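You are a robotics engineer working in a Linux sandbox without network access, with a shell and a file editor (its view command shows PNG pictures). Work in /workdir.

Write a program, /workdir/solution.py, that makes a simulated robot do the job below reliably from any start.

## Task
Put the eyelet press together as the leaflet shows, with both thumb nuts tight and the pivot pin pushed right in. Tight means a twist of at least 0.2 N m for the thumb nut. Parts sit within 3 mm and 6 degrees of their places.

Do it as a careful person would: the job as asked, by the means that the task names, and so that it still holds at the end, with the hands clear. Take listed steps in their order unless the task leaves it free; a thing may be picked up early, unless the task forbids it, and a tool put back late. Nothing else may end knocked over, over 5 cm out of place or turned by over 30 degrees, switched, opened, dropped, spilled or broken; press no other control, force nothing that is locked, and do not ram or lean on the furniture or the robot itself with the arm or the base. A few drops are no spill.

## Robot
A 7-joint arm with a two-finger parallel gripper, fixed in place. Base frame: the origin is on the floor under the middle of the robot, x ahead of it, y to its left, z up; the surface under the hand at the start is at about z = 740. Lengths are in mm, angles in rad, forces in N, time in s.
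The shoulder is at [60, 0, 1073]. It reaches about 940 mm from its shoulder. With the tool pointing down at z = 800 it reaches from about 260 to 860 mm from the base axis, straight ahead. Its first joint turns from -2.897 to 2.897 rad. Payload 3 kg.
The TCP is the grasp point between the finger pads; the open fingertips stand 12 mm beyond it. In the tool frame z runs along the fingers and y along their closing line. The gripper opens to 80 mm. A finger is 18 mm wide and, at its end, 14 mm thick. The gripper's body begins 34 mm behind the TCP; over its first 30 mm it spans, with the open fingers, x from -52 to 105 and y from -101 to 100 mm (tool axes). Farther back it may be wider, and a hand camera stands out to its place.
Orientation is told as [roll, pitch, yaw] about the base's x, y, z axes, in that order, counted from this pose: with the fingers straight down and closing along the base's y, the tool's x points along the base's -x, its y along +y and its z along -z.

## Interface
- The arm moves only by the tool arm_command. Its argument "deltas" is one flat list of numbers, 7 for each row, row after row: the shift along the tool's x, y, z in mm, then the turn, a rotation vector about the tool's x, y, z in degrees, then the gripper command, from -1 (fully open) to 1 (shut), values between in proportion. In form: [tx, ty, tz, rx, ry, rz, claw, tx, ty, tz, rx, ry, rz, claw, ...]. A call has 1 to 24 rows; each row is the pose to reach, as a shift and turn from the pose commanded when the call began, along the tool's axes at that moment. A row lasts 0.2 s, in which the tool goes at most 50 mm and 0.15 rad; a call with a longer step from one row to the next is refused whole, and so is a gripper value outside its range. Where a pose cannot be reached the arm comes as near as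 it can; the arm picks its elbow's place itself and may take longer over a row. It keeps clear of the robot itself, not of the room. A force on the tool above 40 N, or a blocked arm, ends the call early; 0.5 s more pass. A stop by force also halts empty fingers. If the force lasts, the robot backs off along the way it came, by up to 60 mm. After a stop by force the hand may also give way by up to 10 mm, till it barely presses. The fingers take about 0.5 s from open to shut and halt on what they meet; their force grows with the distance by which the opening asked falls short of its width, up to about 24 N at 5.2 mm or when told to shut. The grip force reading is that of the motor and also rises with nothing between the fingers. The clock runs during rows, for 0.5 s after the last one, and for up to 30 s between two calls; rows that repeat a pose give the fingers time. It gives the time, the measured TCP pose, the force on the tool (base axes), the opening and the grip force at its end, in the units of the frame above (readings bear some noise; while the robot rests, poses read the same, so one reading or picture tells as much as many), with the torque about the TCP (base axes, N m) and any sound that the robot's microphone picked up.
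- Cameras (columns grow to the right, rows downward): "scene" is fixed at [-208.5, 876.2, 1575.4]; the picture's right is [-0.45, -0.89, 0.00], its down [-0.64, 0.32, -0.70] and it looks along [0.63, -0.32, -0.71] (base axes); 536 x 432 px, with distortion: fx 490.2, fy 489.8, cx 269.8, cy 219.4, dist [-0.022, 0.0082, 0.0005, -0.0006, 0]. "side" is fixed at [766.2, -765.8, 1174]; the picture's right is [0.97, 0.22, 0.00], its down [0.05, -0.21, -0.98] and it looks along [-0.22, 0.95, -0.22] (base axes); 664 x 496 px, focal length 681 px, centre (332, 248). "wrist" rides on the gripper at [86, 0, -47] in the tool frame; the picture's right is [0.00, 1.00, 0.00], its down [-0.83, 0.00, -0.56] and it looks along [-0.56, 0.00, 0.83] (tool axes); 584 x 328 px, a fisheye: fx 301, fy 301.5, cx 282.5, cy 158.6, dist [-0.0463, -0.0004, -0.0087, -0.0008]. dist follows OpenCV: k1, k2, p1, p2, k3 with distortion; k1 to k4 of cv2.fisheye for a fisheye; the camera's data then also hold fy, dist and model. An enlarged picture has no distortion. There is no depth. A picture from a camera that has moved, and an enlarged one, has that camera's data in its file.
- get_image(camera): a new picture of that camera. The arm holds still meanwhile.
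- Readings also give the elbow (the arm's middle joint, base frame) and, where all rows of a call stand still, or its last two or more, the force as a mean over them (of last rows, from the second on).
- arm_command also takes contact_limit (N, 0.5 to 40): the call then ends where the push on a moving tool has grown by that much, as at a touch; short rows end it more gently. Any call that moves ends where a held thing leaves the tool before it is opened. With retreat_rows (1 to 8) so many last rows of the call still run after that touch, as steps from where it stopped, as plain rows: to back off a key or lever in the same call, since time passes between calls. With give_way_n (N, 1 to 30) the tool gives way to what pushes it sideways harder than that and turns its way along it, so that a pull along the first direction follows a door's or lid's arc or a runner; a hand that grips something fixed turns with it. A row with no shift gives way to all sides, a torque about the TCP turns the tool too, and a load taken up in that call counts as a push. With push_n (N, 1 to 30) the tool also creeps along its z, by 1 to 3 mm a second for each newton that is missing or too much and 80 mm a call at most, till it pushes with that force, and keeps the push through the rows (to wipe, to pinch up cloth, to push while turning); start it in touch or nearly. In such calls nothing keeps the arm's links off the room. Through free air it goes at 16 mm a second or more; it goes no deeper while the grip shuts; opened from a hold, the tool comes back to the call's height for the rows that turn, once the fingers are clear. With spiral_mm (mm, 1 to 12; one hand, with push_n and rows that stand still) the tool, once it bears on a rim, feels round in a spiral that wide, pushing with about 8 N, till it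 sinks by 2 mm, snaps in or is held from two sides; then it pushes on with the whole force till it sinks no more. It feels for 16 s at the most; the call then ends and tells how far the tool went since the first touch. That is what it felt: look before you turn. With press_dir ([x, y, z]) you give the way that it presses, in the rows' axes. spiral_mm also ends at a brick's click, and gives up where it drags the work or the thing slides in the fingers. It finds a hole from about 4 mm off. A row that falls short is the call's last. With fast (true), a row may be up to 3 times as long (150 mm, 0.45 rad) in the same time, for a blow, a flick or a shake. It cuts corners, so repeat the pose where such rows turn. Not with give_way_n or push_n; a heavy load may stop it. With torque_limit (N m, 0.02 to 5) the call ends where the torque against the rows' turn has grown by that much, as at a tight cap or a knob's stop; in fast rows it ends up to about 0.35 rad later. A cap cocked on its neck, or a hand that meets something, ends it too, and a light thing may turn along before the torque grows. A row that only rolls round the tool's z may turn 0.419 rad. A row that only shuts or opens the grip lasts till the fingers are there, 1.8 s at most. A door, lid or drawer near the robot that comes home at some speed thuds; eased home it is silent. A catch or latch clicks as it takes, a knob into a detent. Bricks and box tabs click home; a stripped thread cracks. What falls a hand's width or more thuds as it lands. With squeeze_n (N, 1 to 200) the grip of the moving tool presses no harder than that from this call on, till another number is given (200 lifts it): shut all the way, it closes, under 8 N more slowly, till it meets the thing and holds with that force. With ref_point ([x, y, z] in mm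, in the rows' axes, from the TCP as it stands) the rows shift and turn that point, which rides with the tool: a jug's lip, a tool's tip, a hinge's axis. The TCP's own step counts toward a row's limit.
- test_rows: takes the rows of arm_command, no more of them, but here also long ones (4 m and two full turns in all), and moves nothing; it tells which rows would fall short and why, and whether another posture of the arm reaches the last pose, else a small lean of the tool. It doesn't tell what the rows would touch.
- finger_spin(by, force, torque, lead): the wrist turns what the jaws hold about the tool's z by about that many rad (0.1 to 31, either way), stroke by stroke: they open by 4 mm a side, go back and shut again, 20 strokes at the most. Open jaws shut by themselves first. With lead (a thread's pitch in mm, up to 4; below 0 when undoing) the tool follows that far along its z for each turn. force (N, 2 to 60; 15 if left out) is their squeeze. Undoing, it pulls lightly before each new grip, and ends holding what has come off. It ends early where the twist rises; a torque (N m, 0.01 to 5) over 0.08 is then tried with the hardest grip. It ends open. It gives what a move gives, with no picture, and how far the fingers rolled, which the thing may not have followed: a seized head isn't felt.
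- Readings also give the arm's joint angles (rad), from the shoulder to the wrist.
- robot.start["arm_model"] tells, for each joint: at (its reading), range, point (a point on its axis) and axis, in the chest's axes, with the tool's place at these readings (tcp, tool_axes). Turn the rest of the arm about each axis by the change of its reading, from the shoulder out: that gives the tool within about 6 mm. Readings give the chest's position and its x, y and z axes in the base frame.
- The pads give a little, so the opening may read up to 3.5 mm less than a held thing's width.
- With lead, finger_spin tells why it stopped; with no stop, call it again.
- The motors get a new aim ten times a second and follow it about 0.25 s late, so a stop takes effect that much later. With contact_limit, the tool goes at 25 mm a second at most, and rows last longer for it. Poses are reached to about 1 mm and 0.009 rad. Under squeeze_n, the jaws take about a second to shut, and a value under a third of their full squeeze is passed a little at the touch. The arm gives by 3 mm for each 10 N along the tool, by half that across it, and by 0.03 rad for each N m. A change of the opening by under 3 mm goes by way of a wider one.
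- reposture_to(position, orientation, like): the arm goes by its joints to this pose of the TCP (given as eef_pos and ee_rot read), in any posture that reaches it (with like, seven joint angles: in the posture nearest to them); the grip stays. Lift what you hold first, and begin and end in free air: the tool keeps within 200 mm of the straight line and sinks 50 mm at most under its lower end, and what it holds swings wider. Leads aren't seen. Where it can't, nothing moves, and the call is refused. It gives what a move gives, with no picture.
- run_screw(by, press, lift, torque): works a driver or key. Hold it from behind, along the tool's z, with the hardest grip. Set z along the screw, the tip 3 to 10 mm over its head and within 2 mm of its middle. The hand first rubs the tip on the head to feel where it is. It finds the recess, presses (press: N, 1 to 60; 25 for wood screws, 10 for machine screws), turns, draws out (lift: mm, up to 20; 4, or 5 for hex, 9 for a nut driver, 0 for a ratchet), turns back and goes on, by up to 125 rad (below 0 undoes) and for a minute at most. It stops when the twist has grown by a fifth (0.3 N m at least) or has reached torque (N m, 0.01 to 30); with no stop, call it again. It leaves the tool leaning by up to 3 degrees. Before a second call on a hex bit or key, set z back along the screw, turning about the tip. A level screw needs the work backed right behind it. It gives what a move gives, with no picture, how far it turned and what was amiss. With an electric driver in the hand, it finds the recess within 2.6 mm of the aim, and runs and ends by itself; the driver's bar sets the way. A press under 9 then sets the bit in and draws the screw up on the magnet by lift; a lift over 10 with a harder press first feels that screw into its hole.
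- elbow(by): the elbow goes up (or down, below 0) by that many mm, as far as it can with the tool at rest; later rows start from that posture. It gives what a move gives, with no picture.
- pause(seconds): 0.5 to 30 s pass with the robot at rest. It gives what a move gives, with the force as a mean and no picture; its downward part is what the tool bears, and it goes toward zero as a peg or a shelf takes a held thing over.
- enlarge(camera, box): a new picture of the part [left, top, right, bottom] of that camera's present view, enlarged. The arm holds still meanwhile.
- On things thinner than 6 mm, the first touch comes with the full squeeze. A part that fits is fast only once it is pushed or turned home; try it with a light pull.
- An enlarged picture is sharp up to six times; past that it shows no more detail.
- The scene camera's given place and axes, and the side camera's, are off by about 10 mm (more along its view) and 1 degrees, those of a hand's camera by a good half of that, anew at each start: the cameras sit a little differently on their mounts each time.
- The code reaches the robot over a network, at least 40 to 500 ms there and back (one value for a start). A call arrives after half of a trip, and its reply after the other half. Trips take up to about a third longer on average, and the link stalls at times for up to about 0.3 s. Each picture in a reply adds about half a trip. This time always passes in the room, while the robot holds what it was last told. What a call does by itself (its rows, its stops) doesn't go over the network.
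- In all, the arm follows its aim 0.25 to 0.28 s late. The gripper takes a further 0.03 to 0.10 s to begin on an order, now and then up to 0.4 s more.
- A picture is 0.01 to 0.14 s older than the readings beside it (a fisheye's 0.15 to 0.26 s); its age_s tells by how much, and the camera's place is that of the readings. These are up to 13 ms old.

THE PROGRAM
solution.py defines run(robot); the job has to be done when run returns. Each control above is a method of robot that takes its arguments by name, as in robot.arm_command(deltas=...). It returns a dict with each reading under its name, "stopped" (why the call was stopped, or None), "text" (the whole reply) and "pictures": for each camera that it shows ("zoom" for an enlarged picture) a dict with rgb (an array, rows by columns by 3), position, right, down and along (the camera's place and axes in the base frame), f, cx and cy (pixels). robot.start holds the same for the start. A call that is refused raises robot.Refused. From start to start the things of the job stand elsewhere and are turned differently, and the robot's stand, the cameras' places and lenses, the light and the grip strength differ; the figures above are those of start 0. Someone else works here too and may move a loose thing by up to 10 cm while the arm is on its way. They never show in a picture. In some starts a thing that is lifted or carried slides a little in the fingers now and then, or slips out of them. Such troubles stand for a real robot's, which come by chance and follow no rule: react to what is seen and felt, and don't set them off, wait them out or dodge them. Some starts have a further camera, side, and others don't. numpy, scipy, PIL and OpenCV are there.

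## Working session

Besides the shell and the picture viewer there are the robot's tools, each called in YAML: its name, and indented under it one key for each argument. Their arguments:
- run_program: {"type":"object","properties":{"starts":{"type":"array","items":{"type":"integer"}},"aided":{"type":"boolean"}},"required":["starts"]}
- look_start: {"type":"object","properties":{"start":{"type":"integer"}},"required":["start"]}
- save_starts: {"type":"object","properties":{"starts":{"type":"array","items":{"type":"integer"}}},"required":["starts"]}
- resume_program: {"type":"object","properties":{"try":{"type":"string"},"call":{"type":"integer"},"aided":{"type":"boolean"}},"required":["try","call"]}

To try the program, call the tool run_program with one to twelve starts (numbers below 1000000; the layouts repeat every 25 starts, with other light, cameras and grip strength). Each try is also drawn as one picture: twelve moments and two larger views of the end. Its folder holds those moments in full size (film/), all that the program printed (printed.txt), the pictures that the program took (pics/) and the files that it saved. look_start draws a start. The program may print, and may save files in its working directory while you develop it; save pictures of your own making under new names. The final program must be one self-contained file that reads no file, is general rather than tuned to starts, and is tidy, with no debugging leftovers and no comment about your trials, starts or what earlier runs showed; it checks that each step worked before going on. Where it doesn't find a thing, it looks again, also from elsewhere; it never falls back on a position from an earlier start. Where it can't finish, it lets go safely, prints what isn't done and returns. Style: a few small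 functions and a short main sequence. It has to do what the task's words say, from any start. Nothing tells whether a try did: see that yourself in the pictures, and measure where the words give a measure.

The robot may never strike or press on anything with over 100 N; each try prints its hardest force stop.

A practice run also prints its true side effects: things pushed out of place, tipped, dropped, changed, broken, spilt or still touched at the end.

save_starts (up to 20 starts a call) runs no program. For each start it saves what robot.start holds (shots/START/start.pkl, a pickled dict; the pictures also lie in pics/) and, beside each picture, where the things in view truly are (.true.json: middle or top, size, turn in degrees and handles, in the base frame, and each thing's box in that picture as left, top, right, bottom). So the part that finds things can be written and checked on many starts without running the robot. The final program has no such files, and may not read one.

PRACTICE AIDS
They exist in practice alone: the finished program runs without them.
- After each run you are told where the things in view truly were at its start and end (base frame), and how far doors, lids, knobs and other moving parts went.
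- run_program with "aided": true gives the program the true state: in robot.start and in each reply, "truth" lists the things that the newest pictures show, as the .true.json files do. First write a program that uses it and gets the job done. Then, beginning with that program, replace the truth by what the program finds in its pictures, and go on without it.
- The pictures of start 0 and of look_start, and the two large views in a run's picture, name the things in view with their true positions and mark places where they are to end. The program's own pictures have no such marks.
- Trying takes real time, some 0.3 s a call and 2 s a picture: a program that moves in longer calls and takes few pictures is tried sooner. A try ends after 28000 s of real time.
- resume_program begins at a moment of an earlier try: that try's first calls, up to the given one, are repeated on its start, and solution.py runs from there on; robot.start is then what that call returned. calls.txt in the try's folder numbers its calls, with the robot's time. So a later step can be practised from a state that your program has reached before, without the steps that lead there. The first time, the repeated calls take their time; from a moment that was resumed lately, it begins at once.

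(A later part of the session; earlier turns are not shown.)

```bash
cd /workdir && cat src/j_*.py; cat dev/ed.py; cat dev/harness.py 2>/dev/null
```

```text
# ---------------------------------------------------------------- the steps

HOPS = np.concatenate([circle(r, 0, n=n) @ turn(Z, 40 * r)[:3, :3] for r, n in ((0, 2), (0.8, 4), (1.6, 8), (2.6, 12))])
STROKE, TIGHT = 110, 0.32


def take(bench, move):
    """Picks the part up, after a last look from just above it."""
    arm, name = bench.arm, move.part
    bench.go(shift(z=75) @ slanted(move.start @ move.grasp, *move.slant))
    view = bench.picture(apply(move.start, SHAPES[name].corners))
    score, T = refine(name, move.start, bench.screened([view], name), 3, bench.things(name), bench.table)
    show("last", name, [view], score, T, move.start)  #dbg
    if score < SEEN:
        raise Trouble("it is no longer where it was")
    tool = slanted(T @ move.grasp, *move.slant)
    arm.open(move.width + 2 * GAP + abs(sum(move.slant)) / 2.5)
    arm.creep(shift(z=22) @ tool)
    arm.settle(shift(z=22) @ tool)
    arm.line(shift(z=-22) @ arm.aim, 2, rest=1, contact_limit=4)
    miss = (inv(tool) @ arm.tool)[:3, 3]
    note("  down", miss)  #dbg
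    if norm(miss) > 3.5:
        raise Trouble("the fingers did not get round it")
    bench.held, bench.hold = name, shift(-miss[0], 0, -miss[2]) @ inv(move.grasp)
    del bench.poses[name]
    arm.shut(move.width)
    arm.line(shift(z=40) @ arm.aim, 4)
    note("  lifted", move.width, arm.opening, arm.reading["finger_force"])  #dbg


def let_go(bench, way=Z):
    arm = bench.arm
    bench.poses[bench.held], bench.held = arm.tool @ bench.hold, None
    arm.open(arm.load + 2 * GAP)
    arm.line(shift(*30 * way) @ arm.aim, 4)


def set_down(bench, place):
    """Puts the held part on the table."""
    arm = bench.arm
    bench.go(shift(z=25) @ place @ inv(bench.hold))
    bench.measure_hold()
    tool = place @ inv(bench.hold)
    arm.creep(shift(z=5) @ tool)
    arm.settle(shift(z=5) @ tool)
    arm.line(shift(z=-6.5) @ arm.aim, 0.5, rest=1, contact_limit=2.5)
    note("  set down", (inv(place) @ arm.tool @ bench.hold)[:3, 3])  #dbg
    let_go(bench)


def bring(bench, spin):
    """Carries the held part to just before its seat, and lines it up by sight."""
    arm, name = bench.arm, bench.held
    anchor, length = SEATS[name].on, SEATS[name].length

    def tool(back):
        return seat(bench, name) @ spin @ shift(z=length + back) @ inv(bench.hold)

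    for moved_on in (False, True):
        if moved_on:
            bench.find_press()
        points = apply(bench.poses[anchor], SHAPES[anchor].points[::3])
        lookouts = [shift(z=up) @ tool(10) @ shift(0, aside) for up in (25, 50, 90, 150) for aside in (0, -70, 70)]
        lookouts += [bench.viewpoint(points.mean(0), 0, 5) @ shift(0, aside) for aside in (-120, 120)]
        bench.go_to_best(lookouts, lambda T: bench.sight(anchor, points, T) - norm((T - tool(10))[:3, 3]) / 1200
                         - norm(rotvec(inv(T) @ tool(10))))
        if bench.measure_press(anchor, bench.picture(points), FLAT, 5):
            break
    else:
        raise Trouble("the press is not to be seen")
    bench.measure_hold()
    if norm(rotvec(inv(arm.aim) @ tool(10))) > 0.3:
        bench.go(tool(10))
    else:
        arm.creep(shift(z=arm.aim[2, 3] - tool(10)[2, 3]) @ tool(10))
        arm.creep(tool(10))
    if bench.sight(anchor, points, arm.tool) > 0.3:
        bench.measure_press(anchor, bench.picture(points), [0.3, 0.3, 0.02, 0.01, 0.01, 0.2], 1.8)
    bench.measure_hold()
    arm.creep(tool(2))
    arm.settle(tool(2), apply(bench.hold, (0, 0, SHAPES[name].corners[:, 2].min())))


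def height(bench):
    """How far the held part still has to go to its seat."""
    return (inv(seat(bench, bench.held)) @ bench.arm.tool @ bench.hold)[2, 3]


def sink(bench, force):
    """Presses the held part toward its seat till it goes no further."""
    before = np.inf
    while height(bench) < before - 0.8 and height(bench) > -4:
        before = height(bench)
        inside = before < SEATS[bench.held].length - 3
        bench.arm.press(-seat(bench, bench.held)[:3, 2], force, int(np.clip(before, 6, 24)) if inside else 7)
        note("  sink", (inv(seat(bench, bench.held)) @ bench.arm.tool @ bench.hold)[:3, 3], bench.arm.force @ seat(bench, bench.held)[:3, :3], angle(seat(bench, bench.held)[:3, 2], (bench.arm.tool @ bench.hold)[:3, 2]))  #dbg


def feel_in(bench):
    """Slides the held part into its seat; where it catches, it backs off and tries a little to the side."""
    arm, axes = bench.arm, seat(bench, bench.held)[:3, :3]
    square, level, hops = arm.aim[:3, :3], height(bench) - 2, list(HOPS[1:])
    middle = arm.aim[:3, 3]
    while hops:
        sink(bench, 4)
        if height(bench) < level - 3 or len(hops) % 6 == 0:
            bench.measure_hold()
        if height(bench) < -3.5:
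            raise Trouble("it went past its seat")
        if height(bench) < SEATS[bench.held].slack:
            return
        if height(bench) < level - 3:
            middle, level, hops = arm.tool[:3, 3] + 2 * axes[:, 2], height(bench), list(HOPS[1:])
        arm.line(pose(square, arm.tool[:3, 3] + 2 * axes[:, 2]), 1)
        arm.line(pose(square, middle + axes @ hops.pop(0)), 0.7, contact_limit=3)
    raise Trouble("it does not go in")


def screw_down(bench):
    """Turns the nut, stroke by stroke and with the fingers clear of the lever's bracket, till it is tight."""
    arm, name = bench.arm, bench.held
    across = (heading(seat(bench, name)[:3, 0]) - heading(arm.aim[:3, 0]) + 90) % 180 - 90
    start = arm.tool @ turn(Z, -across - STROKE / 2)
    lowest, gone = (seat(bench, name) @ inv(bench.hold))[2, 3], 0
    for _ in range(45):
        arm.claw = 1 - (arm.load + 8) / 40
        arm.line(start, wait=1, rest=1, roll=20)
        arm.claw, free, loose = 1, arm.force, arm.twist
        end = start @ turn(Z, STROKE) @ shift(z=PITCH * STROKE / 360)
        if not arm.line(end, wait=1, rest=1, roll=15, squeeze_n=12, torque_limit=0.12):
            note("  stop", arm.twist - loose, arm.force - free, np.degrees(rotvec(inv(start) @ arm.tool)))  #dbg
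            arm.shut(arm.load)
            for _ in range(12):  #dbg
                arm.rows([arm.aim @ turn(Z, 2.5)] * 3)  #dbg
                note("  tight", arm.twist - loose, arm.force - free, np.degrees(rotvec(inv(start) @ arm.tool)))  #dbg
                if arm.twist - loose > TIGHT:  #dbg
                    return  #dbg
        note("  stroke", arm.twist - loose, arm.force - free, arm.opening, (inv(seat(bench, name)) @ arm.tool)[:3, 3])  #dbg
        start = shift(*0.06 * (arm.force - free)[:2], max(end[2, 3], lowest) - start[2, 3]) @ start
    raise Trouble("it does not get tight")


def is_seated(bench, name):
    """Looks whether the part sits in its place."""
    T = seat(bench, name)
    views = bench.look_twice(name, T)
    U, score = fit(SHAPES[name], T, views, [2, 2, 2, 2, 2, 2], 3)
    show("seated", name, views, score, U, T, T)  #dbg
    return score > SEEN and norm(apply(U - T, SHAPES[name].middle)) < 3 and angle(U[:3, 2], T[:3, 2]) < 6


def advance(bench, name, attempt):
    """Makes one move toward getting the part in; tells whether it is in."""
    bench.locate(name)
    move = plan(bench, name, attempt)
    if move.part != name:
        bench.locate(move.part)
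        move = plan(bench, name, attempt)
    take(bench, move)
    if not move.to_seat:
        set_down(bench, move.goal)
        return False
    bring(bench, move.goal)
    feel_in(bench)
    if "nut" in name:
        screw_down(bench)
    let_go(bench, seat(bench, name)[:3, 2])
    return is_seated(bench, name)


def run(robot):
    bench = Bench(robot)
    for name in SEATS:
        checkpoint(bench, name)  #dbg
        for attempt in range(4):
            if name in bench.built:
                break
            if advance(bench, name, 0):
                bench.poses[name] = seat(bench, name)
                bench.built.append(name)
def sub(f,a,b):
    import glob
    f=glob.glob(f'/workdir/src/{f}*')[0] if '/' not in f else f
    s=open(f).read();assert s.count(a)==1,(f,a,s.count(a));open(f,'w').write(s.replace(a,b))
def redef(f,name,new):
    """replace a def (top-level or method) by new text"""
    import glob,ast
    f=glob.glob(f'/workdir/src/{f}*')[0];s=open(f).read();L=s.split('\n')
    ns=[n for n in ast.walk(ast.parse(s)) if isinstance(n,ast.FunctionDef) and n.name==name];assert len(ns)==1,(name,len(ns))
    n=ns[0];L[n.lineno-1:n.end_lineno]=new.strip('\n').split('\n') if new else [];open(f,'w').write('\n'.join(L))

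import pickle,time,traceback,types
np.set_printoptions(precision=2,suppress=True,linewidth=200)
LOG=types.SimpleNamespace(f=None,spy=None,n=0,t0=time.time(),fits=[],states={})
class Spy:
    def __init__(s,robot): s.r=robot;s.start=robot.start;s.Refused=robot.Refused;s.log=[];s.time=0;s.truth={}
    def __getattr__(s,n):
        def f(**k):
            r=getattr(s.r,n)(**k);s.log.append((n,k,{a:b for a,b in r.items() if a!='pictures'}));s.time=r.get('time_s',s.time)
            for t in r.get('truth') or []: s.truth[t['name']]=t
            odd=[l for l in r['text'].split('\n') if l.split(':')[0] not in r or l.startswith('sound')]
            if odd and n not in('enlarge','finger_spin'): note('     >',n,' '.join(odd).replace('the force on the tool changed by as much as was asked','force').split('; the commanded')[0][:230])
            return r
        return f
def note(*a):
    print(f'{len(LOG.spy.log)} {LOG.spy.time:.0f}s',*[round(float(x),2) if isinstance(x,float) else x for x in a],file=LOG.f,flush=True)
def dots(im,v,shape,T,col):
    for p in v.edges(shape,T)[2]: cv2.circle(im,tuple((p*16).astype(int)),12,col,-1,cv2.LINE_AA,4)
def pack(v): return dict(jpg=cv2.imencode('.png',v.rgb)[1],f=v.f,cx=v.centre[0]+.5,cy=v.centre[1]+.5,tool=v.tool,mount=v.mount,opening=v.opening,wide=v.wide,hand={k:t[1] for k,t in v.hand.items()})
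def show(tag,name,views,score,T,was=None,frame=np.eye(4)):
    m=SHAPES[name].middle
    note(f'[{LOG.n}]',tag,name,'score',float(score),*(('at',apply(T,m)) if was is None else ('moved',(apply(T,m)-apply(was,m))@frame[:3,:3],np.degrees(rotvec(T@inv(was)))@frame[:3,:3])))
    ims=[]
    for v in views:
        im=v.rgb[...,::-1].copy();dots(im,v,SHAPES[name],T,(255,0,255));ims.append(cv2.resize(im,(584,584)))
        if not hasattr(v,'packed'): v.packed=pack(v)
    cv2.imwrite(f'v{LOG.n:03}_{tag}_{name.replace(" ","")}.jpg',np.hstack(ims))
    LOG.fits.append((LOG.n,tag,name,[v.packed for v in views],score,T,was,dict(LOG.bench.poses),LOG.bench.table));LOG.n+=1
def scene_shot(bench,views):
    ims=[]
    for v in views[:5]:
        im=v.rgb[...,::-1].copy();v.screens=[]
        for n,T in bench.poses.items(): dots(im,v,SHAPES[n],T,(255,0,255))
        ims.append(im)
    cv2.imwrite(f's{LOG.n:03}_scene.jpg',np.hstack(ims[1:4]));note(f'[{LOG.n}] survey',{n:apply(T,SHAPES[n].middle).round().astype(int).tolist() for n,T in bench.poses.items()})
    LOG.fits.append((LOG.n,'survey','',[pack(v) for v in views],0,None,None,dict(bench.poses),bench.table));LOG.n+=1
def checkpoint(bench,name):
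    global STATE
    LOG.bench=bench
    if STATE:
        bench.__dict__.update(STATE['bench']);bench.arm.__dict__.update(STATE['arm']);STATE=None
    if name in bench.built: return
    note('=====',name,f'real {time.time()-LOG.t0:.0f}')
    LOG.states[len(LOG.spy.log)]=pickle.dumps(dict(bench={k:v for k,v in bench.__dict__.items() if k not in('robot','arm','lens')},arm={k:v for k,v in bench.arm.__dict__.items() if k in('aim','claw','bias')}))
    if name==STOP: raise KeyboardInterrupt
main=run
def run(robot):
    LOG.spy=spy=Spy(robot);LOG.f=open('out.txt','w')
    if START: spy.start={**START,**robot.start,'pictures':START['pictures']};START['pictures']['wrist']['rgb']=np.zeros((328,584,3),np.uint8)
    try: main(spy)
    except KeyboardInterrupt: pass
    except Exception: note(traceback.format_exc())
    finally:
        note(f'end real {time.time()-LOG.t0:.0f}')
        st={**spy.start,'pictures':{c:{k:v for k,v in p.items() if k!='rgb'} for c,p in spy.start['pictures'].items()}}
        pickle.dump((st,spy.log,LOG.fits,LOG.states),open('log.pkl','wb'))
```

run_program:
  starts: [3,7,12,14]
  aided: true

```text
start 3: the program ran to its end; ended at 508 s after 201 calls; force stops 0; side effects: none; picture: runs/015_start3/film.png
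truly, at the start (base frame, mm): press base middle [594.0, 50.0, 801.0], turned 97.0 degrees; lower die middle [532.0, -222.0, 754.0], turned -25.0 degrees; edge gauge middle [504.0, 373.0, 765.0], turned 10.0 degrees; column block middle [824.0, 35.0, 767.0], turned 14.0 degrees; press head middle [662.0, 323.0, 780.0], turned -91.0 degrees; return spring middle [611.0, -274.0, 755.0], turned 18.0 degrees; press ram middle [678.0, -9.0, 749.0], turned 133.0 degrees; press lever middle [741.0, -227.0, 809.0], turned -91.0 degrees; pivot pin middle [668.0, -227.0, 752.0], turned -91.0 degrees; thumb nut middle [613.0, -203.0, 752.0], turned 93.0 degrees; thumb nut middle [503.0, -346.0, 748.0], turned 103.0 degrees; narrow cream tray middle [667.0, -192.0, 762.0], turned -91.0 degrees
truly, at the end (base frame, mm): press base middle [594.0, 50.0, 801.0], turned 97.0 degrees; lower die middle [602.0, -15.0, 775.0], turned 65.0 degrees; edge gauge middle [590.0, 83.0, 775.0], turned 97.0 degrees; column block middle [587.0, 109.0, 791.0], turned 97.0 degrees; press head middle [592.0, 59.0, 855.0], turned 97.0 degrees; return spring middle [611.0, -274.0, 755.0], turned 18.0 degrees; press ram middle [678.0, -9.0, 749.0], turned 133.0 degrees; press lever middle [741.0, -227.0, 809.0], turned -91.0 degrees; pivot pin middle [668.0, -227.0, 752.0], turned -91.0 degrees; thumb nut middle [637.0, -148.0, 752.0], turned 88.0 degrees; thumb nut middle [503.0, -346.0, 748.0], turned 103.0 degrees; narrow cream tray middle [667.0, -192.0, 762.0], turned -91.0 degrees

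start 7: the program ran to its end; ended at 228 s after 89 calls; force stops 0; side effects: none; picture: runs/015_start7/film.png
truly, at the start (base frame, mm): press base middle [608.0, 108.0, 801.0], turned 71.0 degrees; lower die middle [655.0, -53.0, 758.0], turned 80.0 degrees; edge gauge middle [528.0, 463.0, 766.0], turned 122.0 degrees; column block middle [748.0, 192.0, 767.0], turned 68.0 degrees; press head middle [713.0, 369.0, 780.0], turned -111.0 degrees; return spring middle [746.0, -13.0, 751.0], turned 130.0 degrees; press ram middle [679.0, -258.0, 754.0], turned -150.0 degrees; press lever middle [738.0, -169.0, 809.0], turned -90.0 degrees; pivot pin middle [665.0, -171.0, 752.0], turned -90.0 degrees; thumb nut middle [506.0, -100.0, 748.0], turned -123.0 degrees; thumb nut middle [617.0, -212.0, 752.0], turned -114.0 degrees
truly, at the end (base frame, mm): press base middle [608.0, 108.0, 801.0], turned 71.0 degrees; lower die middle [586.0, 46.0, 775.0], turned 153.0 degrees; edge gauge middle [553.0, 443.0, 769.0], turned 125.0 degrees; column block middle [748.0, 192.0, 767.0], turned 68.0 degrees; press head middle [713.0, 369.0, 780.0], turned -111.0 degrees; return spring middle [746.0, -13.0, 751.0], turned 130.0 degrees; press ram middle [679.0, -258.0, 754.0], turned -150.0 degrees; press lever middle [738.0, -169.0, 809.0], turned -90.0 degrees; pivot pin middle [665.0, -171.0, 752.0], turned -90.0 degrees; thumb nut middle [506.0, -100.0, 748.0], turned -123.0 degrees; thumb nut middle [617.0, -212.0, 752.0], turned -114.0 degrees; wide cream tray middle [663.0, 365.0, 746.0], turned -90.0 degrees; eyelet press leaflet middle [918.0, 430.0, 873.0], turned -90.0 degrees; pink order tray middle [580.0, 560.0, 566.0], turned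 -90.0 degrees; thread packet middle [635.0, 608.0, 579.0], turned 0.0 degrees

start 12: the program ran to its end; ended at 1138 s after 522 calls; force stops 0; side effects: none; picture: runs/015_start12/film.png
truly, at the start (base frame, mm): press base middle [646.0, 60.0, 801.0], turned -92.0 degrees; lower die middle [735.0, 37.0, 754.0], turned -179.0 degrees; edge gauge middle [554.0, 429.0, 769.0], turned 124.0 degrees; column block middle [535.0, 64.0, 767.0], turned 163.0 degrees; press head middle [673.0, 300.0, 780.0], turned 87.0 degrees; return spring middle [477.0, -304.0, 751.0], turned 125.0 degrees; press ram middle [400.0, -168.0, 750.0], turned -49.0 degrees; press lever middle [738.0, -219.0, 809.0], turned -90.0 degrees; pivot pin middle [665.0, -221.0, 752.0], turned -90.0 degrees; thumb nut middle [478.0, -158.0, 748.0], turned -11.0 degrees; thumb nut middle [561.0, -198.0, 752.0], turned 137.0 degrees; wide cream tray middle [663.0, 315.0, 746.0], turned -90.0 degrees; narrow cream tray middle [663.0, -185.0, 762.0], turned -90.0 degrees
truly, at the end (base frame, mm): press base middle [646.0, 59.0, 801.0], turned -93.0 degrees; lower die middle [649.0, 125.0, 775.0], turned -46.0 degrees; edge gauge middle [645.0, 27.0, 775.0], turned -93.0 degrees; column block middle [643.0, 0.0, 791.0], turned -93.0 degrees; press head middle [645.0, 50.0, 855.0], turned -93.0 degrees; return spring middle [649.0, 125.0, 856.0], turned -96.0 degrees; press ram middle [649.0, 125.0, 840.0], turned -176.0 degrees; press lever middle [647.0, 96.0, 929.0], turned -92.0 degrees; pivot pin middle [665.0, -221.0, 752.0], turned -90.0 degrees; thumb nut middle [642.0, -27.0, 853.0], turned -92.0 degrees; thumb nut middle [645.0, 28.0, 853.0], turned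 42.0 degrees; narrow cream tray middle [663.0, -185.0, 762.0], turned -90.0 degrees

start 14: the program ran to its end; ended at 365 s after 162 calls; force stops 0; side effects: none; picture: runs/015_start14/film.png
truly, at the start (base frame, mm): press base middle [461.0, 427.0, 801.0], turned 54.0 degrees; lower die middle [625.0, 202.0, 754.0], turned -101.0 degrees; edge gauge middle [609.0, 567.0, 757.0], turned 80.0 degrees; column block middle [422.0, 650.0, 771.0], turned -62.0 degrees; press head middle [331.0, 657.0, 780.0], turned -54.0 degrees; return spring middle [528.0, 344.0, 751.0], turned -157.0 degrees; press ram middle [686.0, 85.0, 749.0], turned 77.0 degrees; press lever middle [783.0, 331.0, 809.0], turned -45.0 degrees; pivot pin middle [732.0, 279.0, 752.0], turned -45.0 degrees; thumb nut middle [623.0, 320.0, 752.0], turned -48.0 degrees; thumb nut middle [720.0, 201.0, 752.0], turned -168.0 degrees; wide cream tray middle [331.0, 657.0, 746.0], turned -54.0 degrees; narrow cream tray middle [706.0, 303.0, 762.0], turned -45.0 degrees
truly, at the end (base frame, mm): press base middle [461.0, 427.0, 801.0], turned 54.0 degrees; lower die middle [423.0, 374.0, 775.0], turned -47.0 degrees; edge gauge middle [480.0, 453.0, 775.0], turned 54.0 degrees; column block middle [399.0, 637.0, 774.0], turned -57.0 degrees; press head middle [331.0, 657.0, 780.0], turned -54.0 degrees; return spring middle [528.0, 344.0, 751.0], turned -157.0 degrees; press ram middle [686.0, 85.0, 749.0], turned 77.0 degrees; press lever middle [783.0, 331.0, 809.0], turned -45.0 degrees; pivot pin middle [732.0, 279.0, 752.0], turned -45.0 degrees; thumb nut middle [623.0, 320.0, 752.0], turned -48.0 degrees; thumb nut middle [720.0, 201.0, 752.0], turned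 -168.0 degrees; wide cream tray middle [331.0, 657.0, 746.0], turned -54.0 degrees; eyelet press leaflet middle [486.0, 882.0, 873.0], turned -45.0 degrees
```

```bash
cd /workdir && cut -c1-210 runs/015_start12/out.txt
```

```text
0 0s ===== die real 0
10 11s search base [(0.14, 656, 65, 739), (0.07, 651, 72, 739), (0.07, 652, 102, 739), (0.06, 654, 135, 739)]
10 11s search leaflet [(0.2, 823, 381, 741), (0.13, 832, 381, 741), (0.13, 823, 348, 741)]
13 24s search leaflet []
27 40s mount [ 7.4  -0.67 -6.73] 739.37 [0.55 0.47 0.53 0.56]
27 40s search narrow tray [(0.35, 662, -186, 739), (0.28, 662, -186, 739), (0.19, 663, 298, 739), (0.18, 663, 298, 739)]
27 40s search wide tray [(0.39, 663, 313, 739), (0.33, 666, 313, 739), (0.22, 662, -197, 743), (0.21, 701, 314, 739)]
27 40s search head [(0.46, 673, 299, 743), (0.13, 658, 300, 743), (0.12, 688, 297, 743), (0.1, 674, 314, 743)]
27 40s search column [(0.55, 535, 63, 739), (0.55, 535, 63, 739), (0.16, 523, 66, 739), (0.08, 664, 346, 743)]
29 66s [0] identify column score 0.53 at [535.97  63.33 766.87]
29 66s [1] identify column score 0.53 at [535.97  63.33 766.87]
29 66s [2] identify column score 0.16 at [523.73  66.99 766.87]
29 66s search lever [(0.21, 738, -226, 743), (0.08, 751, -231, 743)]
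29 66s search gauge [(0.34, 555, 428, 751), (0.31, 556, 428, 749), (0.23, 546, 443, 746), (0.21, 570, 407, 750)]
31 77s [3] identify gauge score 0.38 at [555.38 427.74 766.34]
31 77s [4] identify gauge score 0.26 at [550.97 427.46 771.17]
31 77s search nut 1 [(0.54, 560, -198, 743), (0.51, 477, -159, 739)]
33 82s [5] identify nut 1 score 0.5 at [ 561.7  -197.56  751.58]
33 82s search nut 2 [(0.51, 477, -159, 739)]
33 82s search ram [(0.29, 378, -187, 751), (0.16, 526, 477, 755), (0.13, 580, 426, 753), (0.1, 554, 448, 755)]
33 82s search pin [(0.33, 658, -222, 751), (0.16, 588, 407, 751), (0.15, 549, 396, 750), (0.14, 582, 426, 752)]
33 82s search die [(0.23, 478, -306, 739), (0.22, 737, 35, 739), (0.11, 706, -567, 739), (0.1, 827, 538, 742)]
35 99s [6] identify die score 0.2 at [ 478.54 -305.    753.86]
37 102s [7] identify die score 0.52 at [735.51  35.51 753.86]
37 102s search spring [(0.42, 476, -305, 739), (0.14, 832, 542, 739), (0.12, 828, 388, 739), (0.12, 555, 201, 743)]
37 102s [8] survey {'leaflet': [901, 381, 872], 'base': [647, 59, 801], 'narrow tray': [663, -186, 762], 'wide tray': [663, 314, 745], 'head': [673, 300, 779], 'column': [536, 63, 767], 'lever': [739, -221, 808
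41 112s [9] locate die score 0.39 moved [0.55 0.42 0.02] [ 0.   -0.   -3.45]
41 112s plan die seat cost 3.59 0.0 0.0 slant (0, 0) at [ 0.  0. 27.] z [ 0.  0. -1.] x [-1.  0.  0.]
44 124s [10] last die score 0.52 moved [-0.88 -0.09 -0.01] [0.   0.   1.07]
51 138s   down [-0.53  0.17  0.08]
53 142s   lifted 20 18.6 37.3
56 151s [11] press base score 0.51 moved [-0.44 -0.1  -0.  ] [ 0.01 -0.   -0.04]
57 151s [12] hold die score 0.43 moved [-0.38 -0.01 -0.31] [-0.23 -0.53 -0.02]
61 162s [13] hold die score 0.45 moved [-0.08 -0.01  0.04] [-0.19 -0.04 -0.01]
64 167s   sink [ 0.63 -0.03  5.17] [-0.15  1.19 -0.5 ] 0.21
65 169s   sink [0.6  0.46 0.47] [ 0.59 -1.97  4.4 ] 0.21
66 171s   sink [0.61 0.16 0.47] [1.1  0.15 3.3 ] 0.21
67 171s [14] hold die score 0.45 moved [ 0.08 -0.01 -0.02] [-0.03  0.14 -0.  ]
75 185s [15] seated die score 0.58 moved [ 0.07 -0.43 -0.23] [-0.07  0.05  0.05]
75 185s ===== gauge real 274
79 194s [16] locate gauge score 0.37 moved [-0.62  0.83  1.84] [0.93 0.6  0.23]
79 194s plan gauge seat cost 3.7 0.3 0.55 slant (0, 0) at [-67.6   0.   27. ] z [ 0.  0. -1.] x [-1.  0.  0.]
82 204s [17] last gauge score 0.37 moved [-0.46  0.   -0.04] [0.39 0.08 0.05]
85 213s   down [ 0.38 -0.07 -0.35]
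87 217s   lifted 28.0 27.5 37.7
91 226s [18] press base score 0.4 moved [ 1.24 -0.64 -0.  ] [-0.01  0.01  0.14]
92 226s [19] hold gauge score 0.31 moved [ 0.67  0.21 -0.81] [ 0.01  0.84 -0.16]
95 234s [20] press base score 0.42 moved [0.46 0.78 0.  ] [ 0.    0.   -0.09]
96 234s [21] hold gauge score 0.33 moved [ 0.04  0.05 -0.  ] [ 0.   -0.11 -0.04]
102 243s   sink [ -1.29  -0.19 102.1 ] [-3.02  0.47  0.3 ] 0.23
103 248s   sink [-1.45 -0.   64.5 ] [-2.03  0.71 -0.7 ] 0.23
104 254s   sink [-1.29 -0.15 25.27] [-0.33  0.69 -0.2 ] 0.28
105 259s   sink [-1.51  0.61  2.13] [-0.98 -0.34  2.9 ] 0.17
106 261s   sink [-1.51  0.76  2.13] [-0.88 -0.33  4.5 ] 0.18
107 261s [22] hold gauge score 0.28 moved [-0.06 -0.15  0.06] [-0.    0.03  0.13]
115 277s [23] seated gauge score 0.44 moved [-0.6   0.27 -0.11] [ 0.15  0.48 -0.  ]
115 277s ===== column real 391
119 284s [24] locate column score 0.42 moved [-0.75 -0.45 -0.01] [-0.    0.    0.15]
119 284s plan column seat cost 1.94 0.0 2.15 slant (0, 0) at [ 0.  0. 54.] z [ 0.  0. -1.] x [-1.  0.  0.]
122 296s [25] last column score 0.56 moved [0.62 0.71 0.  ] [-0.   -0.   -0.06]
129 309s   down [-0.3  -0.54 -0.21]
131 313s   lifted 34 33.9 37.7
135 320s [26] press base score 0.44 moved [-1.5  -0.25  0.02] [ 0.01 -0.   -0.01]
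136 320s [27] hold column score 0.54 moved [-0.41  0.11 -0.09] [-0.16 -0.34  0.25]
139 328s [28] press base score 0.43 moved [ 0.09 -0.01 -0.  ] [ 0.    0.   -0.01]
140 328s [29] hold column score 0.52 moved [-0.03  0.01  0.03] [-0.01  0.09  0.05]
142 332s   sink [-0.35  0.1  89.44] [-0.29 -0.32 -3.8 ] 0.19
143 338s   sink [-0.21 -0.06 50.04] [ 1.19 -0.06 -5.4 ] 0.19
144 343s   sink [-0.35 -0.44 10.64] [-0.07 -0.81 -5.1 ] 0.19
145 346s   sink [-0.55 -0.05 -0.16] [-0.43  0.79  2.  ] 0.38
146 348s   sink [-0.44 -0.56 -0.16] [-0.39 -0.22 -0.9 ] 0.24
147 348s [30] hold column score 0.49 moved [-0.01 -0.04  0.05] [ 0.07 -0.27  0.04]
155 363s [31] seated column score 0.52 moved [ 0.11 -0.2  -0.6 ] [0.28 0.23 0.08]
155 363s ===== head real 510
159 370s [32] locate head score 0.55 moved [-0.1  -0.31  0.04] [-0.01 -0.01  0.29]
159 370s plan head seat cost 2.22 0.33 0.47 slant (0, 0) at [-2.55  0.   29.22] z [-0.34  0.   -0.94] x [-0.94  0.    0.34]
162 382s [33] last head score 0.51 moved [-0.46  0.52 -0.09] [-0.   -0.    0.01]
165 391s   down [ 0.88 -0.16  0.41]
167 395s   lifted 34 34.0 38.3
171 403s [34] press base score 0.34 moved [ 0.09 -0.47  0.01] [-0.   0.   0.1]
172 403s [35] hold head score 0.46 moved [-0.18 -0.02 -0.08] [-0.27  0.04  0.04]
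175 412s [36] hold head score 0.46 moved [-0.09  0.01  0.01] [-0.05  0.06  0.01]
178 417s   sink [-0.27  0.33 36.1 ] [ 0.88  0.33 -5.  ] 0.31
179 423s   sink [0.13 0.31 0.41] [ 0.36 -1.38  2.6 ] 0.13
180 425s   sink [0.13 0.22 0.41] [-0.13  0.69 -0.8 ] 0.13
181 425s [37] hold head score 0.41 moved [ 0.07 -0.01  0.21] [ 0.09  0.08 -0.04]
189 441s [38] seated head score 0.48 moved [-0.36  0.36  0.34] [ 0.25 -0.58 -0.07]
189 441s ===== nut 1 real 637
193 450s [39] locate nut 1 score 0.53 moved [-0.5  -1.37 -0.  ] [-0.  -0.   4.6]
193 450s plan nut 1 seat cost 3.07 0.6 0.15 slant (0, 0) at [ 0.  0. 15.] z [ 0.  0. -1.] x [-1.  0.  0.]
197 459s [40] last nut 1 score 0.43 moved [0.32 0.37 0.01] [ 0.   -0.   -1.95]
204 472s   down [-0.68 -0.11 -0.88]
206 477s   lifted 26 24.2 37.8
209 482s [41] press base score 0.43 moved [-0.12  0.64  0.01] [-0.01  0.   -0.09]
210 482s [42] hold nut 1 score 0.49 moved [-0.11 -0.01 -0.53] [ 0.01  0.59 -0.01]
213 488s [43] hold nut 1 score 0.49 moved [ 0.16 -0.01 -0.11] [ 0.02  0.01 -0.02]
219 496s   sink [-0.07  0.01  9.48] [ 1.01 -0.16 -0.8 ] 0.11
220 499s   sink [0.02 0.05 8.08] [ 1.37 -1.54  3.8 ] 0.08
221 501s   sink [0.02 0.05 8.08] [ 0.33 -0.58  2.7 ] 0.08
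222 501s [44] hold nut 1 score 0.47 moved [-0.03 -0.05 -0.04] [ 0.08 -0.32 -0.01]
224 507s   stroke -0.01 [-5.  -2.2  0.1] 24.7 [ 1.93 -3.64 21.22]
226 513s   stroke -0.01 [2.1 2.4 0.4] 24.8 [ 0.35 -1.71 21.82]
228 520s   stroke 0.01 [-0.2  0.9 -0.1] 24.7 [ 0.24 -1.42 21.52]
230 525s   stroke -0.03 [-0.8 -0.9  2.7] 24.6 [ 0.54 -1.6  20.92]
232 531s   stroke 0.02 [ 3.5  1.9 -0.6] 24.5 [ 0.45 -1.81 20.12]
234 537s   stroke -0.01 [-2.3  3.1  1.8] 24.3 [ 0.85 -1.79 20.72]
236 543s   stroke -0.04 [ 0.7 -0.7  2.4] 24.6 [ 0.12 -1.12 20.82]
238 549s   stroke -0.01 [ 1.1  2.9 -1. ] 24.7 [ 0.11 -0.93 19.82]
240 555s   stroke -0.01 [ 0.7  0.8 -0.9] 24.4 [ 0.54 -1.61 19.42]
242 561s   stroke -0.05 [-0.1 -1.4 -0.8] 24.7 [ 0.85 -1.79 18.92]
244 567s   stroke -0.02 [ 2.8  2.1 -1. ] 24.5 [ 0.32 -1.12 18.52]
246 572s   stroke 0.02 [-0.1  0.3 -0.1] 24.4 [ 0.23 -1.32 17.62]
248 578s   stroke 0.02 [-4.8 -0.5  0.6] 24.4 [ 0.85 -1.9  17.42]
250 585s   stroke 0.01 [ 0.4 -1.6 -0.6] 24.7 [ 0.32 -1.22 17.62]
252 591s   stroke -0.03 [-0.4  0.   2.4] 24.7 [ 0.63 -1.4  17.32]
254 596s   stroke -0.05 [-0.1 -0.3  2.2] 24.8 [ 0.84 -1.7  17.11]
256 602s   stroke -0.04 [-3.4 -2.3  0.2] 24.6 [ 0.95 -2.   16.02]
258 608s   stroke -0.02 [0.2 3.2 0. ] 24.8 [ 0.73 -1.51 15.32]
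260 614s   stroke 0.01 [0.2 0.9 1.9] 24.6 [ 0.74 -1.8  15.92]
262 620s   stroke -0.15 [ 0.6 -0.4  2. ] 24.8 [ 0.63 -1.61 15.42]
264 625s   stop -0.0 [-0.3 -1.2  1.1] [-0.13 -0.01 11.4 ]
266 627s   tight 0.09 [ 1.4 -2.2 -0.7] [-0.1  -0.01 13.69]
267 629s   tight 0.16 [ 1.1 -1.2 -0.3] [-0.19 -0.01 16.21]
268 630s   tight 0.15 [ 0.9 -1.4  0.1] [-0.16 -0.01 18.62]
269 631s   tight 0.16 [ 1.8 -2.9 -0.8] [-0.13 -0.   21.02]
270 632s   tight 0.26 [ 2.2 -2.3 -1.1] [-0.08 -0.05 23.6 ]
271 634s   tight 0.29 [ 0.9 -1.5  0.2] [-0.07  0.01 25.84]
272 635s   tight 0.24 [ 1.2 -1.2  0. ] [-0.02 -0.04 28.24]
273 636s   tight 0.4 [ 1.7 -2.5 -0.1] [-0.01  0.02 30.71]
281 650s [45] seated nut 1 score 0.57 moved [ 0.77 -0.72  1.03] [-2.78 -0.7   0.02]
281 650s ===== nut 2 real 1053
285 658s [46] locate nut 2 score 0.59 moved [ 0.51  0.54 -0.02] [-0.    0.   -1.51]
285 658s plan nut 2 seat cost 3.07 0.0 0.0 slant (0, 0) at [ 0.  0. 15.] z [ 0.  0. -1.] x [-1.  0.  0.]
289 669s [47] last nut 2 score 0.45 moved [0.56 0.37 0.02] [-0.    0.   -1.05]
296 682s   down [1.01 1.11 0.82]
298 686s   lifted 26 25.1 38.1
302 693s [48] press base score 0.25 moved [ 0.54 -0.68  0.  ] [-0.   -0.    0.02]
303 693s [49] hold nut 2 score 0.5 moved [-0.13  0.03 -0.58] [ 0.02  0.19 -0.02]
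306 698s [50] hold nut 2 score 0.51 moved [ 0.17  0.01 -0.12] [ 0.01  0.04 -0.01]
310 704s   sink [0.22 0.31 8.43] [-1.22  0.45 -1.4 ] 0.31
311 706s   sink [0.34 0.48 8.34] [-0.54  1.08  2.5 ] 0.18
312 706s [51] hold nut 2 score 0.54 moved [ 0.4  -0.01  0.16] [-0.01  0.71  0.  ]
314 712s   stroke 0.02 [-4.8 -2.2 -2.3] 24.6 [ 1.47 -2.75 18.81]
316 719s   stroke -0.08 [4.6 3.7 0.4] 24.6 [-0.   -0.81 20.1 ]
318 725s   stroke -0.02 [ 0.   0.6 -0.3] 24.7 [ 0.1 -1.  19.2]
320 731s   stroke -0.0 [ 3.7 -0.9  1.2] 24.8 [ 0.1  -0.91 19.3 ]
322 736s   stroke -0.02 [-0.3 -1.2 -0.3] 24.5 [ 0.22 -1.4  17.71]
324 742s   stroke -0.04 [ 0.7 -0.9 -0.4] 24.4 [-0.1  -1.02 17.31]
326 748s   stroke -0.04 [-0.7 -2.7  0.8] 24.6 [ 0.1  -1.21 17.41]
328 755s   stroke -0.03 [ 1.1 -1.   0.2] 24.7 [ 0.1  -1.11 16.71]
330 761s   stroke -0.02 [-0.6  1.3 -1.4] 24.4 [ 0.21 -1.3  16.21]
332 767s   stroke -0.01 [1.4 3.  0.1] 24.5 [-0.22 -0.63 16.11]
334 773s   stroke -0.01 [-1.   0.3  0.9] 24.6 [ 0.32 -1.6  15.41]
336 778s   stroke -0.06 [0.9 1.5 0.2] 24.8 [-0.21 -0.93 15.01]
338 784s   stroke -0.01 [0.7 0.1 0.6] 24.6 [-0.21 -0.82 14.81]
340 790s   stroke -0.05 [1.5 2.2 0.6] 24.4 [-0.02 -0.72 14.7 ]
342 796s   stroke -0.03 [-5.5  1.8  4.3] 24.7 [ 0.2  -1.21 13.91]
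344 802s   stroke -0.06 [ 3.4 -2.4  0.1] 24.4 [-0.32 -0.73 13.61]
346 808s   stroke 0.04 [-1.4 -1.3  1.8] 24.9 [ 0.41 -1.4  13.61]
348 814s   stroke 0.01 [ 0.8  0.4 -0.2] 24.6 [-0.31 -0.83 13.21]
350 820s   stroke 0.02 [-1.8 -1.   4.5] 24.6 [-0.1  -1.12 13.11]
352 826s   stroke -0.04 [-1.  -1.4  5.7] 24.4 [-0.21 -0.93 12.91]
354 831s   stop -0.01 [ 1.4  0.7 -2.8] [-0.06  0.41 28.61]
356 834s   tight 0.08 [ 0.8  0.6 -1.5] [-0.01  0.3  31.13]
357 835s   tight 0.1 [ 1.4  2.7 -3. ] [-0.03  0.41 33.6 ]
358 836s   tight 0.1 [ 1.   1.7 -3. ] [ 0.01  0.3  35.83]
359 837s   tight 0.07 [ 3.3  2.7 -3.1] [ 0.03  0.3  38.24]
360 839s   tight 0.14 [ 1.5  1.2 -0.3] [ 0.    0.42 40.76]
361 840s   tight 0.31 [-3.9  2.3  0.2] [ 0.02  0.42 43.05]
362 841s   tight 0.13 [-1.9  2.6 -0.1] [ 0.03  0.42 45.86]
363 843s   tight 0.28 [-0.1  0.5 -3.6] [ 0.04  0.42 48.15]
364 844s   tight 0.26 [-0.2  0.9 -3.7] [ 0.06  0.42 50.56]
365 845s   tight 0.28 [ 0.1  0.3 -3.9] [ 0.07  0.42 53.13]
366 846s   tight 0.27 [ 2.2  1.6 -6.4] [ 0.09  0.42 55.66]
367 848s   tight 0.26 [ 0.2  3.1 -2.5] [ 0.1   0.42 58.23]
367 848s   stroke 0.26 [ 0.2  3.1 -2.5] 24.5 [ 0.26 -1.   13.  ]
369 852s   stop 0.1 [-2.9  0.3 -0.7] [ 0.01  0.13 28.15]
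371 854s   tight 0.22 [-4.   0.2  1.7] [ 0.03  0.13 30.33]
372 856s   tight 0.24 [-0.4  0.1 -0.5] [ 0.05  0.13 32.91]
373 857s   tight 0.18 [-4.7  0.4  2.6] [ 0.07  0.14 35.55]
374 858s   tight 0.16 [-4.8  0.3  0.8] [ 0.09  0.14 38.12]
375 860s   tight 0.06 [-5.2 -3.5 -0.3] [ 0.11  0.14 40.76]
376 861s   tight 0.02 [-4.1 -2.2 -1.2] [ 0.13  0.14 43.34]
377 862s   tight 0.01 [-4.1 -1.6 -1.2] [ 0.15  0.15 45.63]
378 864s   tight 0.02 [-2.1 -1.8 -0.3] [ 0.17  0.15 48.44]
379 865s   tight -0.07 [-7.1 -0.9  2.2] [ 0.19  0.15 50.84]
380 866s   tight 0.02 [-7.1  0.   0.4] [ 0.21  0.16 53.19]
381 867s   tight 0.25 [-4.5  1.2  1.8] [ 0.22  0.16 55.43]
382 869s   tight 0.38 [-0.1 -0.8 -0.6] [ 0.24  0.16 57.66]
390 882s [52] seated nut 2 score 0.54 moved [0.08 0.01 0.25] [-1.85  0.17 -0.08]
390 882s ===== spring real 1480
394 890s [53] locate spring score 0.45 moved [ 1.01  0.7  -0.01] [-0.    0.    3.69]
394 890s plan spring seat cost 2.57 0.08 0.53 slant (0, 0) at [ 1.22  0.   18.89] z [-0.17  0.   -0.98] x [-0.98  0.    0.17]
398 903s [54] last spring score 0.46 moved [ 0.68 -0.04  0.01] [-0.   -0.    2.86]
402 913s   down [ 0.15 -0.36  0.3 ]
404 918s   lifted 23.3 22.8 37.6
408 924s [55] press head score 0.34 moved [ 0.02 -0.29  0.  ] [ 0.    0.   -0.33]
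409 924s [56] hold spring score 0.39 moved [-0.08  0.04  0.27] [ 0.   -1.54  0.03]
412 929s [57] press head score 0.28 moved [-0.15 -0.11  0.  ] [ 0.    0.   -0.03]
413 929s [58] hold spring score 0.43 moved [-0.02  0.02  0.03] [ 0.04 -0.35  0.05]
415 934s   sink [-0.15  0.63 -0.35] [ 1.04 -0.65  3.5 ] 0.3
416 936s   sink [-0.26  0.73 -0.35] [ 0.61 -2.07  3.8 ] 0.3
417 936s [59] hold spring score 0.38 moved [-0.06 -0.    0.04] [-0.01 -0.77 -0.  ]
425 951s [60] seated spring score 0.43 moved [-0.03  0.88 -0.38] [ 0.4  -1.02 -0.21]
425 951s ===== ram real 1551
429 961s [61] locate ram score 0.49 moved [2.14 0.68 2.1 ] [ 1.26 -0.56 -1.65]
429 961s plan ram seat cost 4.66 3.61 2.18 slant (0, 0) at [-4.5   0.   17.79] z [ 0.5   0.   -0.87] x [-0.87  0.   -0.5 ]
434 978s [62] last ram score 0.46 moved [-0.86  0.04 -0.33] [ 0.32 -0.68  0.42]
438 988s   down [-0.31 -0.32  0.27]
440 992s   lifted 26 23.8 38.3
444 1003s [63] press head score 0.22 moved [ 0.9  -0.12  0.  ] [-0.    0.   -0.08]
445 1003s [64] hold ram score 0.52 moved [-0.14  0.43 -0.3 ] [-0.35 -0.05  0.55]
448 1008s [65] press head score 0.22 moved [-0.22  0.05  0.  ] [-0.  0.  0.]
449 1008s [66] hold ram score 0.51 moved [ 0.02  0.02 -0.04] [-0.02 -0.05  0.08]
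455 1017s   sink [-0.47 -0.11 55.65] [-0.49 -0.23 -1.2 ] 0.12
456 1022s   sink [-0.32 -0.36 15.75] [-1.31  0.13 -0.5 ] 0.12
457 1026s   sink [-0.35 -0.09  1.15] [-0.86 -0.74  2.4 ] 0.12
458 1028s   sink [-0.35 -0.09  1.15] [-0.99 -0.05  2.6 ] 0.12
459 1028s [67] hold ram score 0.2 moved [ 2.43 -0.   -0.9 ] [-0.    3.29 -0.  ]
467 1044s [68] seated ram score 0.5 moved [-0.18  0.16  0.6 ] [-0.84  0.27  0.06]
467 1044s ===== lever real 1652
471 1053s [69] locate lever score 0.31 moved [-0.11  0.51  0.01] [-0.   -0.01  1.72]
471 1053s plan lever seat cost 2.13 0.0 0.0 slant (0, 0) at [ 19.52   0.   116.52] z [-0.01  0.   -1.  ] x [ 1.   -0.   -0.01]
473 1059s [70] last lever score 0.28 moved [-0.25 -0.61 -0.03] [ 0.   -0.01 -1.07]
480 1072s   down [ 0.4  -0.53  0.01]
482 1076s   lifted 20.6 20.0 38.0
485 1081s [71] press head score 0.37 moved [0.37 0.67 0.  ] [-0.   0.   0.1]
486 1081s [72] hold lever score 0.26 moved [ 0.    0.14 -2.16] [-0.1  -0.52 -0.  ]
489 1088s [73] press head score 0.33 moved [-0.22 -0.15  0.  ] [-0.    0.   -0.01]
490 1088s [74] hold lever score 0.33 moved [0.61 0.04 0.34] [ 0.01  0.47 -0.06]
496 1096s   sink [ 0.71 -0.37 26.43] [1.58 0.58 2.9 ] 0.66
499 1101s   sink [-1.79 -0.34 12.91] [ 0.2  -0.09 -1.1 ] 0.43
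500 1104s   sink [-1.97  0.21  5.14] [1.19 0.46 3.8 ] 0.88
501 1106s   sink [-1.93 -0.04  5.12] [0.48 0.63 4.5 ] 0.81
502 1106s [75] hold lever score 0.35 moved [ 0.05 -0.   -0.05] [ 0.05 -0.08 -0.12]
505 1111s   sink [-1.09 -0.93  5.4 ] [ 0.94 -0.65  4.5 ] 0.68
506 1111s [76] hold lever score 0.35 moved [-0.13 -0.14 -0.15] [ 0.19 -0.24 -0.1 ]
509 1116s   sink [ 0.4  -0.42  0.59] [0.71 0.04 4.4 ] 0.18
510 1118s   sink [ 0.49 -0.45  0.59] [0.2  0.01 2.2 ] 0.22
511 1118s [77] hold lever score 0.34 moved [ 0.06  0.   -0.09] [ 0.09 -0.13 -0.19]
518 1129s [78] seated lever score 0.38 moved [-0.29 -0.22  0.17] [ 0.02 -0.32  0.31]
518 1129s ===== pin real 1767
522 1137s [79] locate pin score 0.45 moved [ 0.23  0.58 -0.43] [-0.01  1.75  0.06]
522 1137s plan pin seat cost 3.68 1.75 1.99 slant (0, 0) at [-10.34   0.    14.76] z [ 0.94  0.   -0.34] x [-0.34  0.   -0.94]
522 1137s Traceback (most recent call last):
  File "solution.py", line 1430, in run
    try: main(spy)
         ~~~~^^^^^
  File "solution.py", line 1378, in run
    if advance(bench, name, 0):
       ~~~~~~~^^^^^^^^^^^^^^^^
  File "solution.py", line 1359, in advance
    take(bench, move)
    ~~~~^^^^^^^^^^^^^
  File "solution.py", line 1209, in take
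    bench.go(shift(z=75) @ slanted(move.start @ move.grasp, *move.slant))
    ~~~~~~~~^^^^^^^^^^^^^^^^^^^^^^^^^^^^^^^^^^^^^^^^^^^^^^^^^^^^^^^^^^^^^
  File "solution.py", line 879, in go
    raise Trouble("it is out of reach")
<run_path>.Trouble: it is out of reach

522 1137s end real 1780
```

```bash
cd /workdir && for s in 3 7 14; do echo == $s; grep -v "^  File\|^    \|search" runs/015_start$s/out.txt | tail -12 | cut -c1-200; done
```

```text
== 3
183 468s   sink [ 0.4  -0.07  0.71] [-0.05 -0.4  -0.1 ] 0.23
184 470s   sink [0.41 0.03 0.71] [ 0.36 -0.35 -0.8 ] 0.23
185 470s [37] hold head score 0.38 moved [ 0.05 -0.02  0.12] [-0.02 -0.12  0.03]
193 487s [38] seated head score 0.53 moved [-0.1   0.29  0.15] [-0.05 -0.44 -0.11]
193 487s ===== nut 1 real 679
197 496s [39] locate nut 1 score 0.5 moved [ 0.31 -0.35 -0.03] [-0.    0.   -5.51]
197 496s plan nut 1 seat cost 3.07 0.0 0.15 slant (0, 0) at [ 0.  0. 15.] z [ 0.  0. -1.] x [-1.  0.  0.]
201 507s [40] last nut 1 score 0.0 moved [-0.84  0.43  0.02] [-0.    0.   -0.01]
201 507s Traceback (most recent call last):
<run_path>.Trouble: it is no longer where it was

201 507s end real 705
== 7
64 168s [14] hold die score 0.43 moved [ 0.01 -0.   -0.01] [-0.01 -0.26 -0.  ]
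72 186s [15] seated die score 0.61 moved [-0.07  0.19 -0.4 ] [ 0.01 -0.05  0.16]
72 186s ===== gauge real 278
76 197s [16] locate gauge score 0.5 moved [-0.34  0.32  0.67] [0.75 0.5  0.24]
76 197s plan gauge seat cost 3.62 0.08 0.23 slant (0, 0) at [-68.12   0.    22.95] z [ 0.17  0.   -0.98] x [-0.98  0.   -0.17]
79 207s [17] last gauge score 0.52 moved [ 0.17 -0.    0.99] [-0.3   0.22 -0.07]
86 221s   down [ 0.01 -0.57 -0.45]
88 225s   lifted 28.0 27.6 43.7
89 228s Traceback (most recent call last):
<run_path>.Trouble: it is not in the fingers

89 228s end real 320
== 14
138 315s [28] hold gauge score 0.19 moved [-0.11 -0.12 -0.31] [-0.02 -0.1   0.09]
146 329s [29] seated gauge score 0.49 moved [-0.27  0.34 -0.29] [ 0.22  0.31 -0.05]
146 329s ===== column real 458
150 337s [30] locate column score 0.53 moved [ 0.39 -0.22 -0.03] [0.   0.   0.06]
150 337s plan column seat cost 1.94 0.0 2.15 slant (0, 0) at [ 0.  0. 54.] z [ 0.  0. -1.] x [-1.  0.  0.]
153 348s [31] last column score 0.57 moved [-0.28 -0.05  0.04] [ 0.    0.   -0.15]
159 359s   down [ 0.    0.2  -0.08]
161 363s   lifted 34 34.1 33.2
162 365s Traceback (most recent call last):
<run_path>.Trouble: it is not in the fingers

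162 365s end real 500
```

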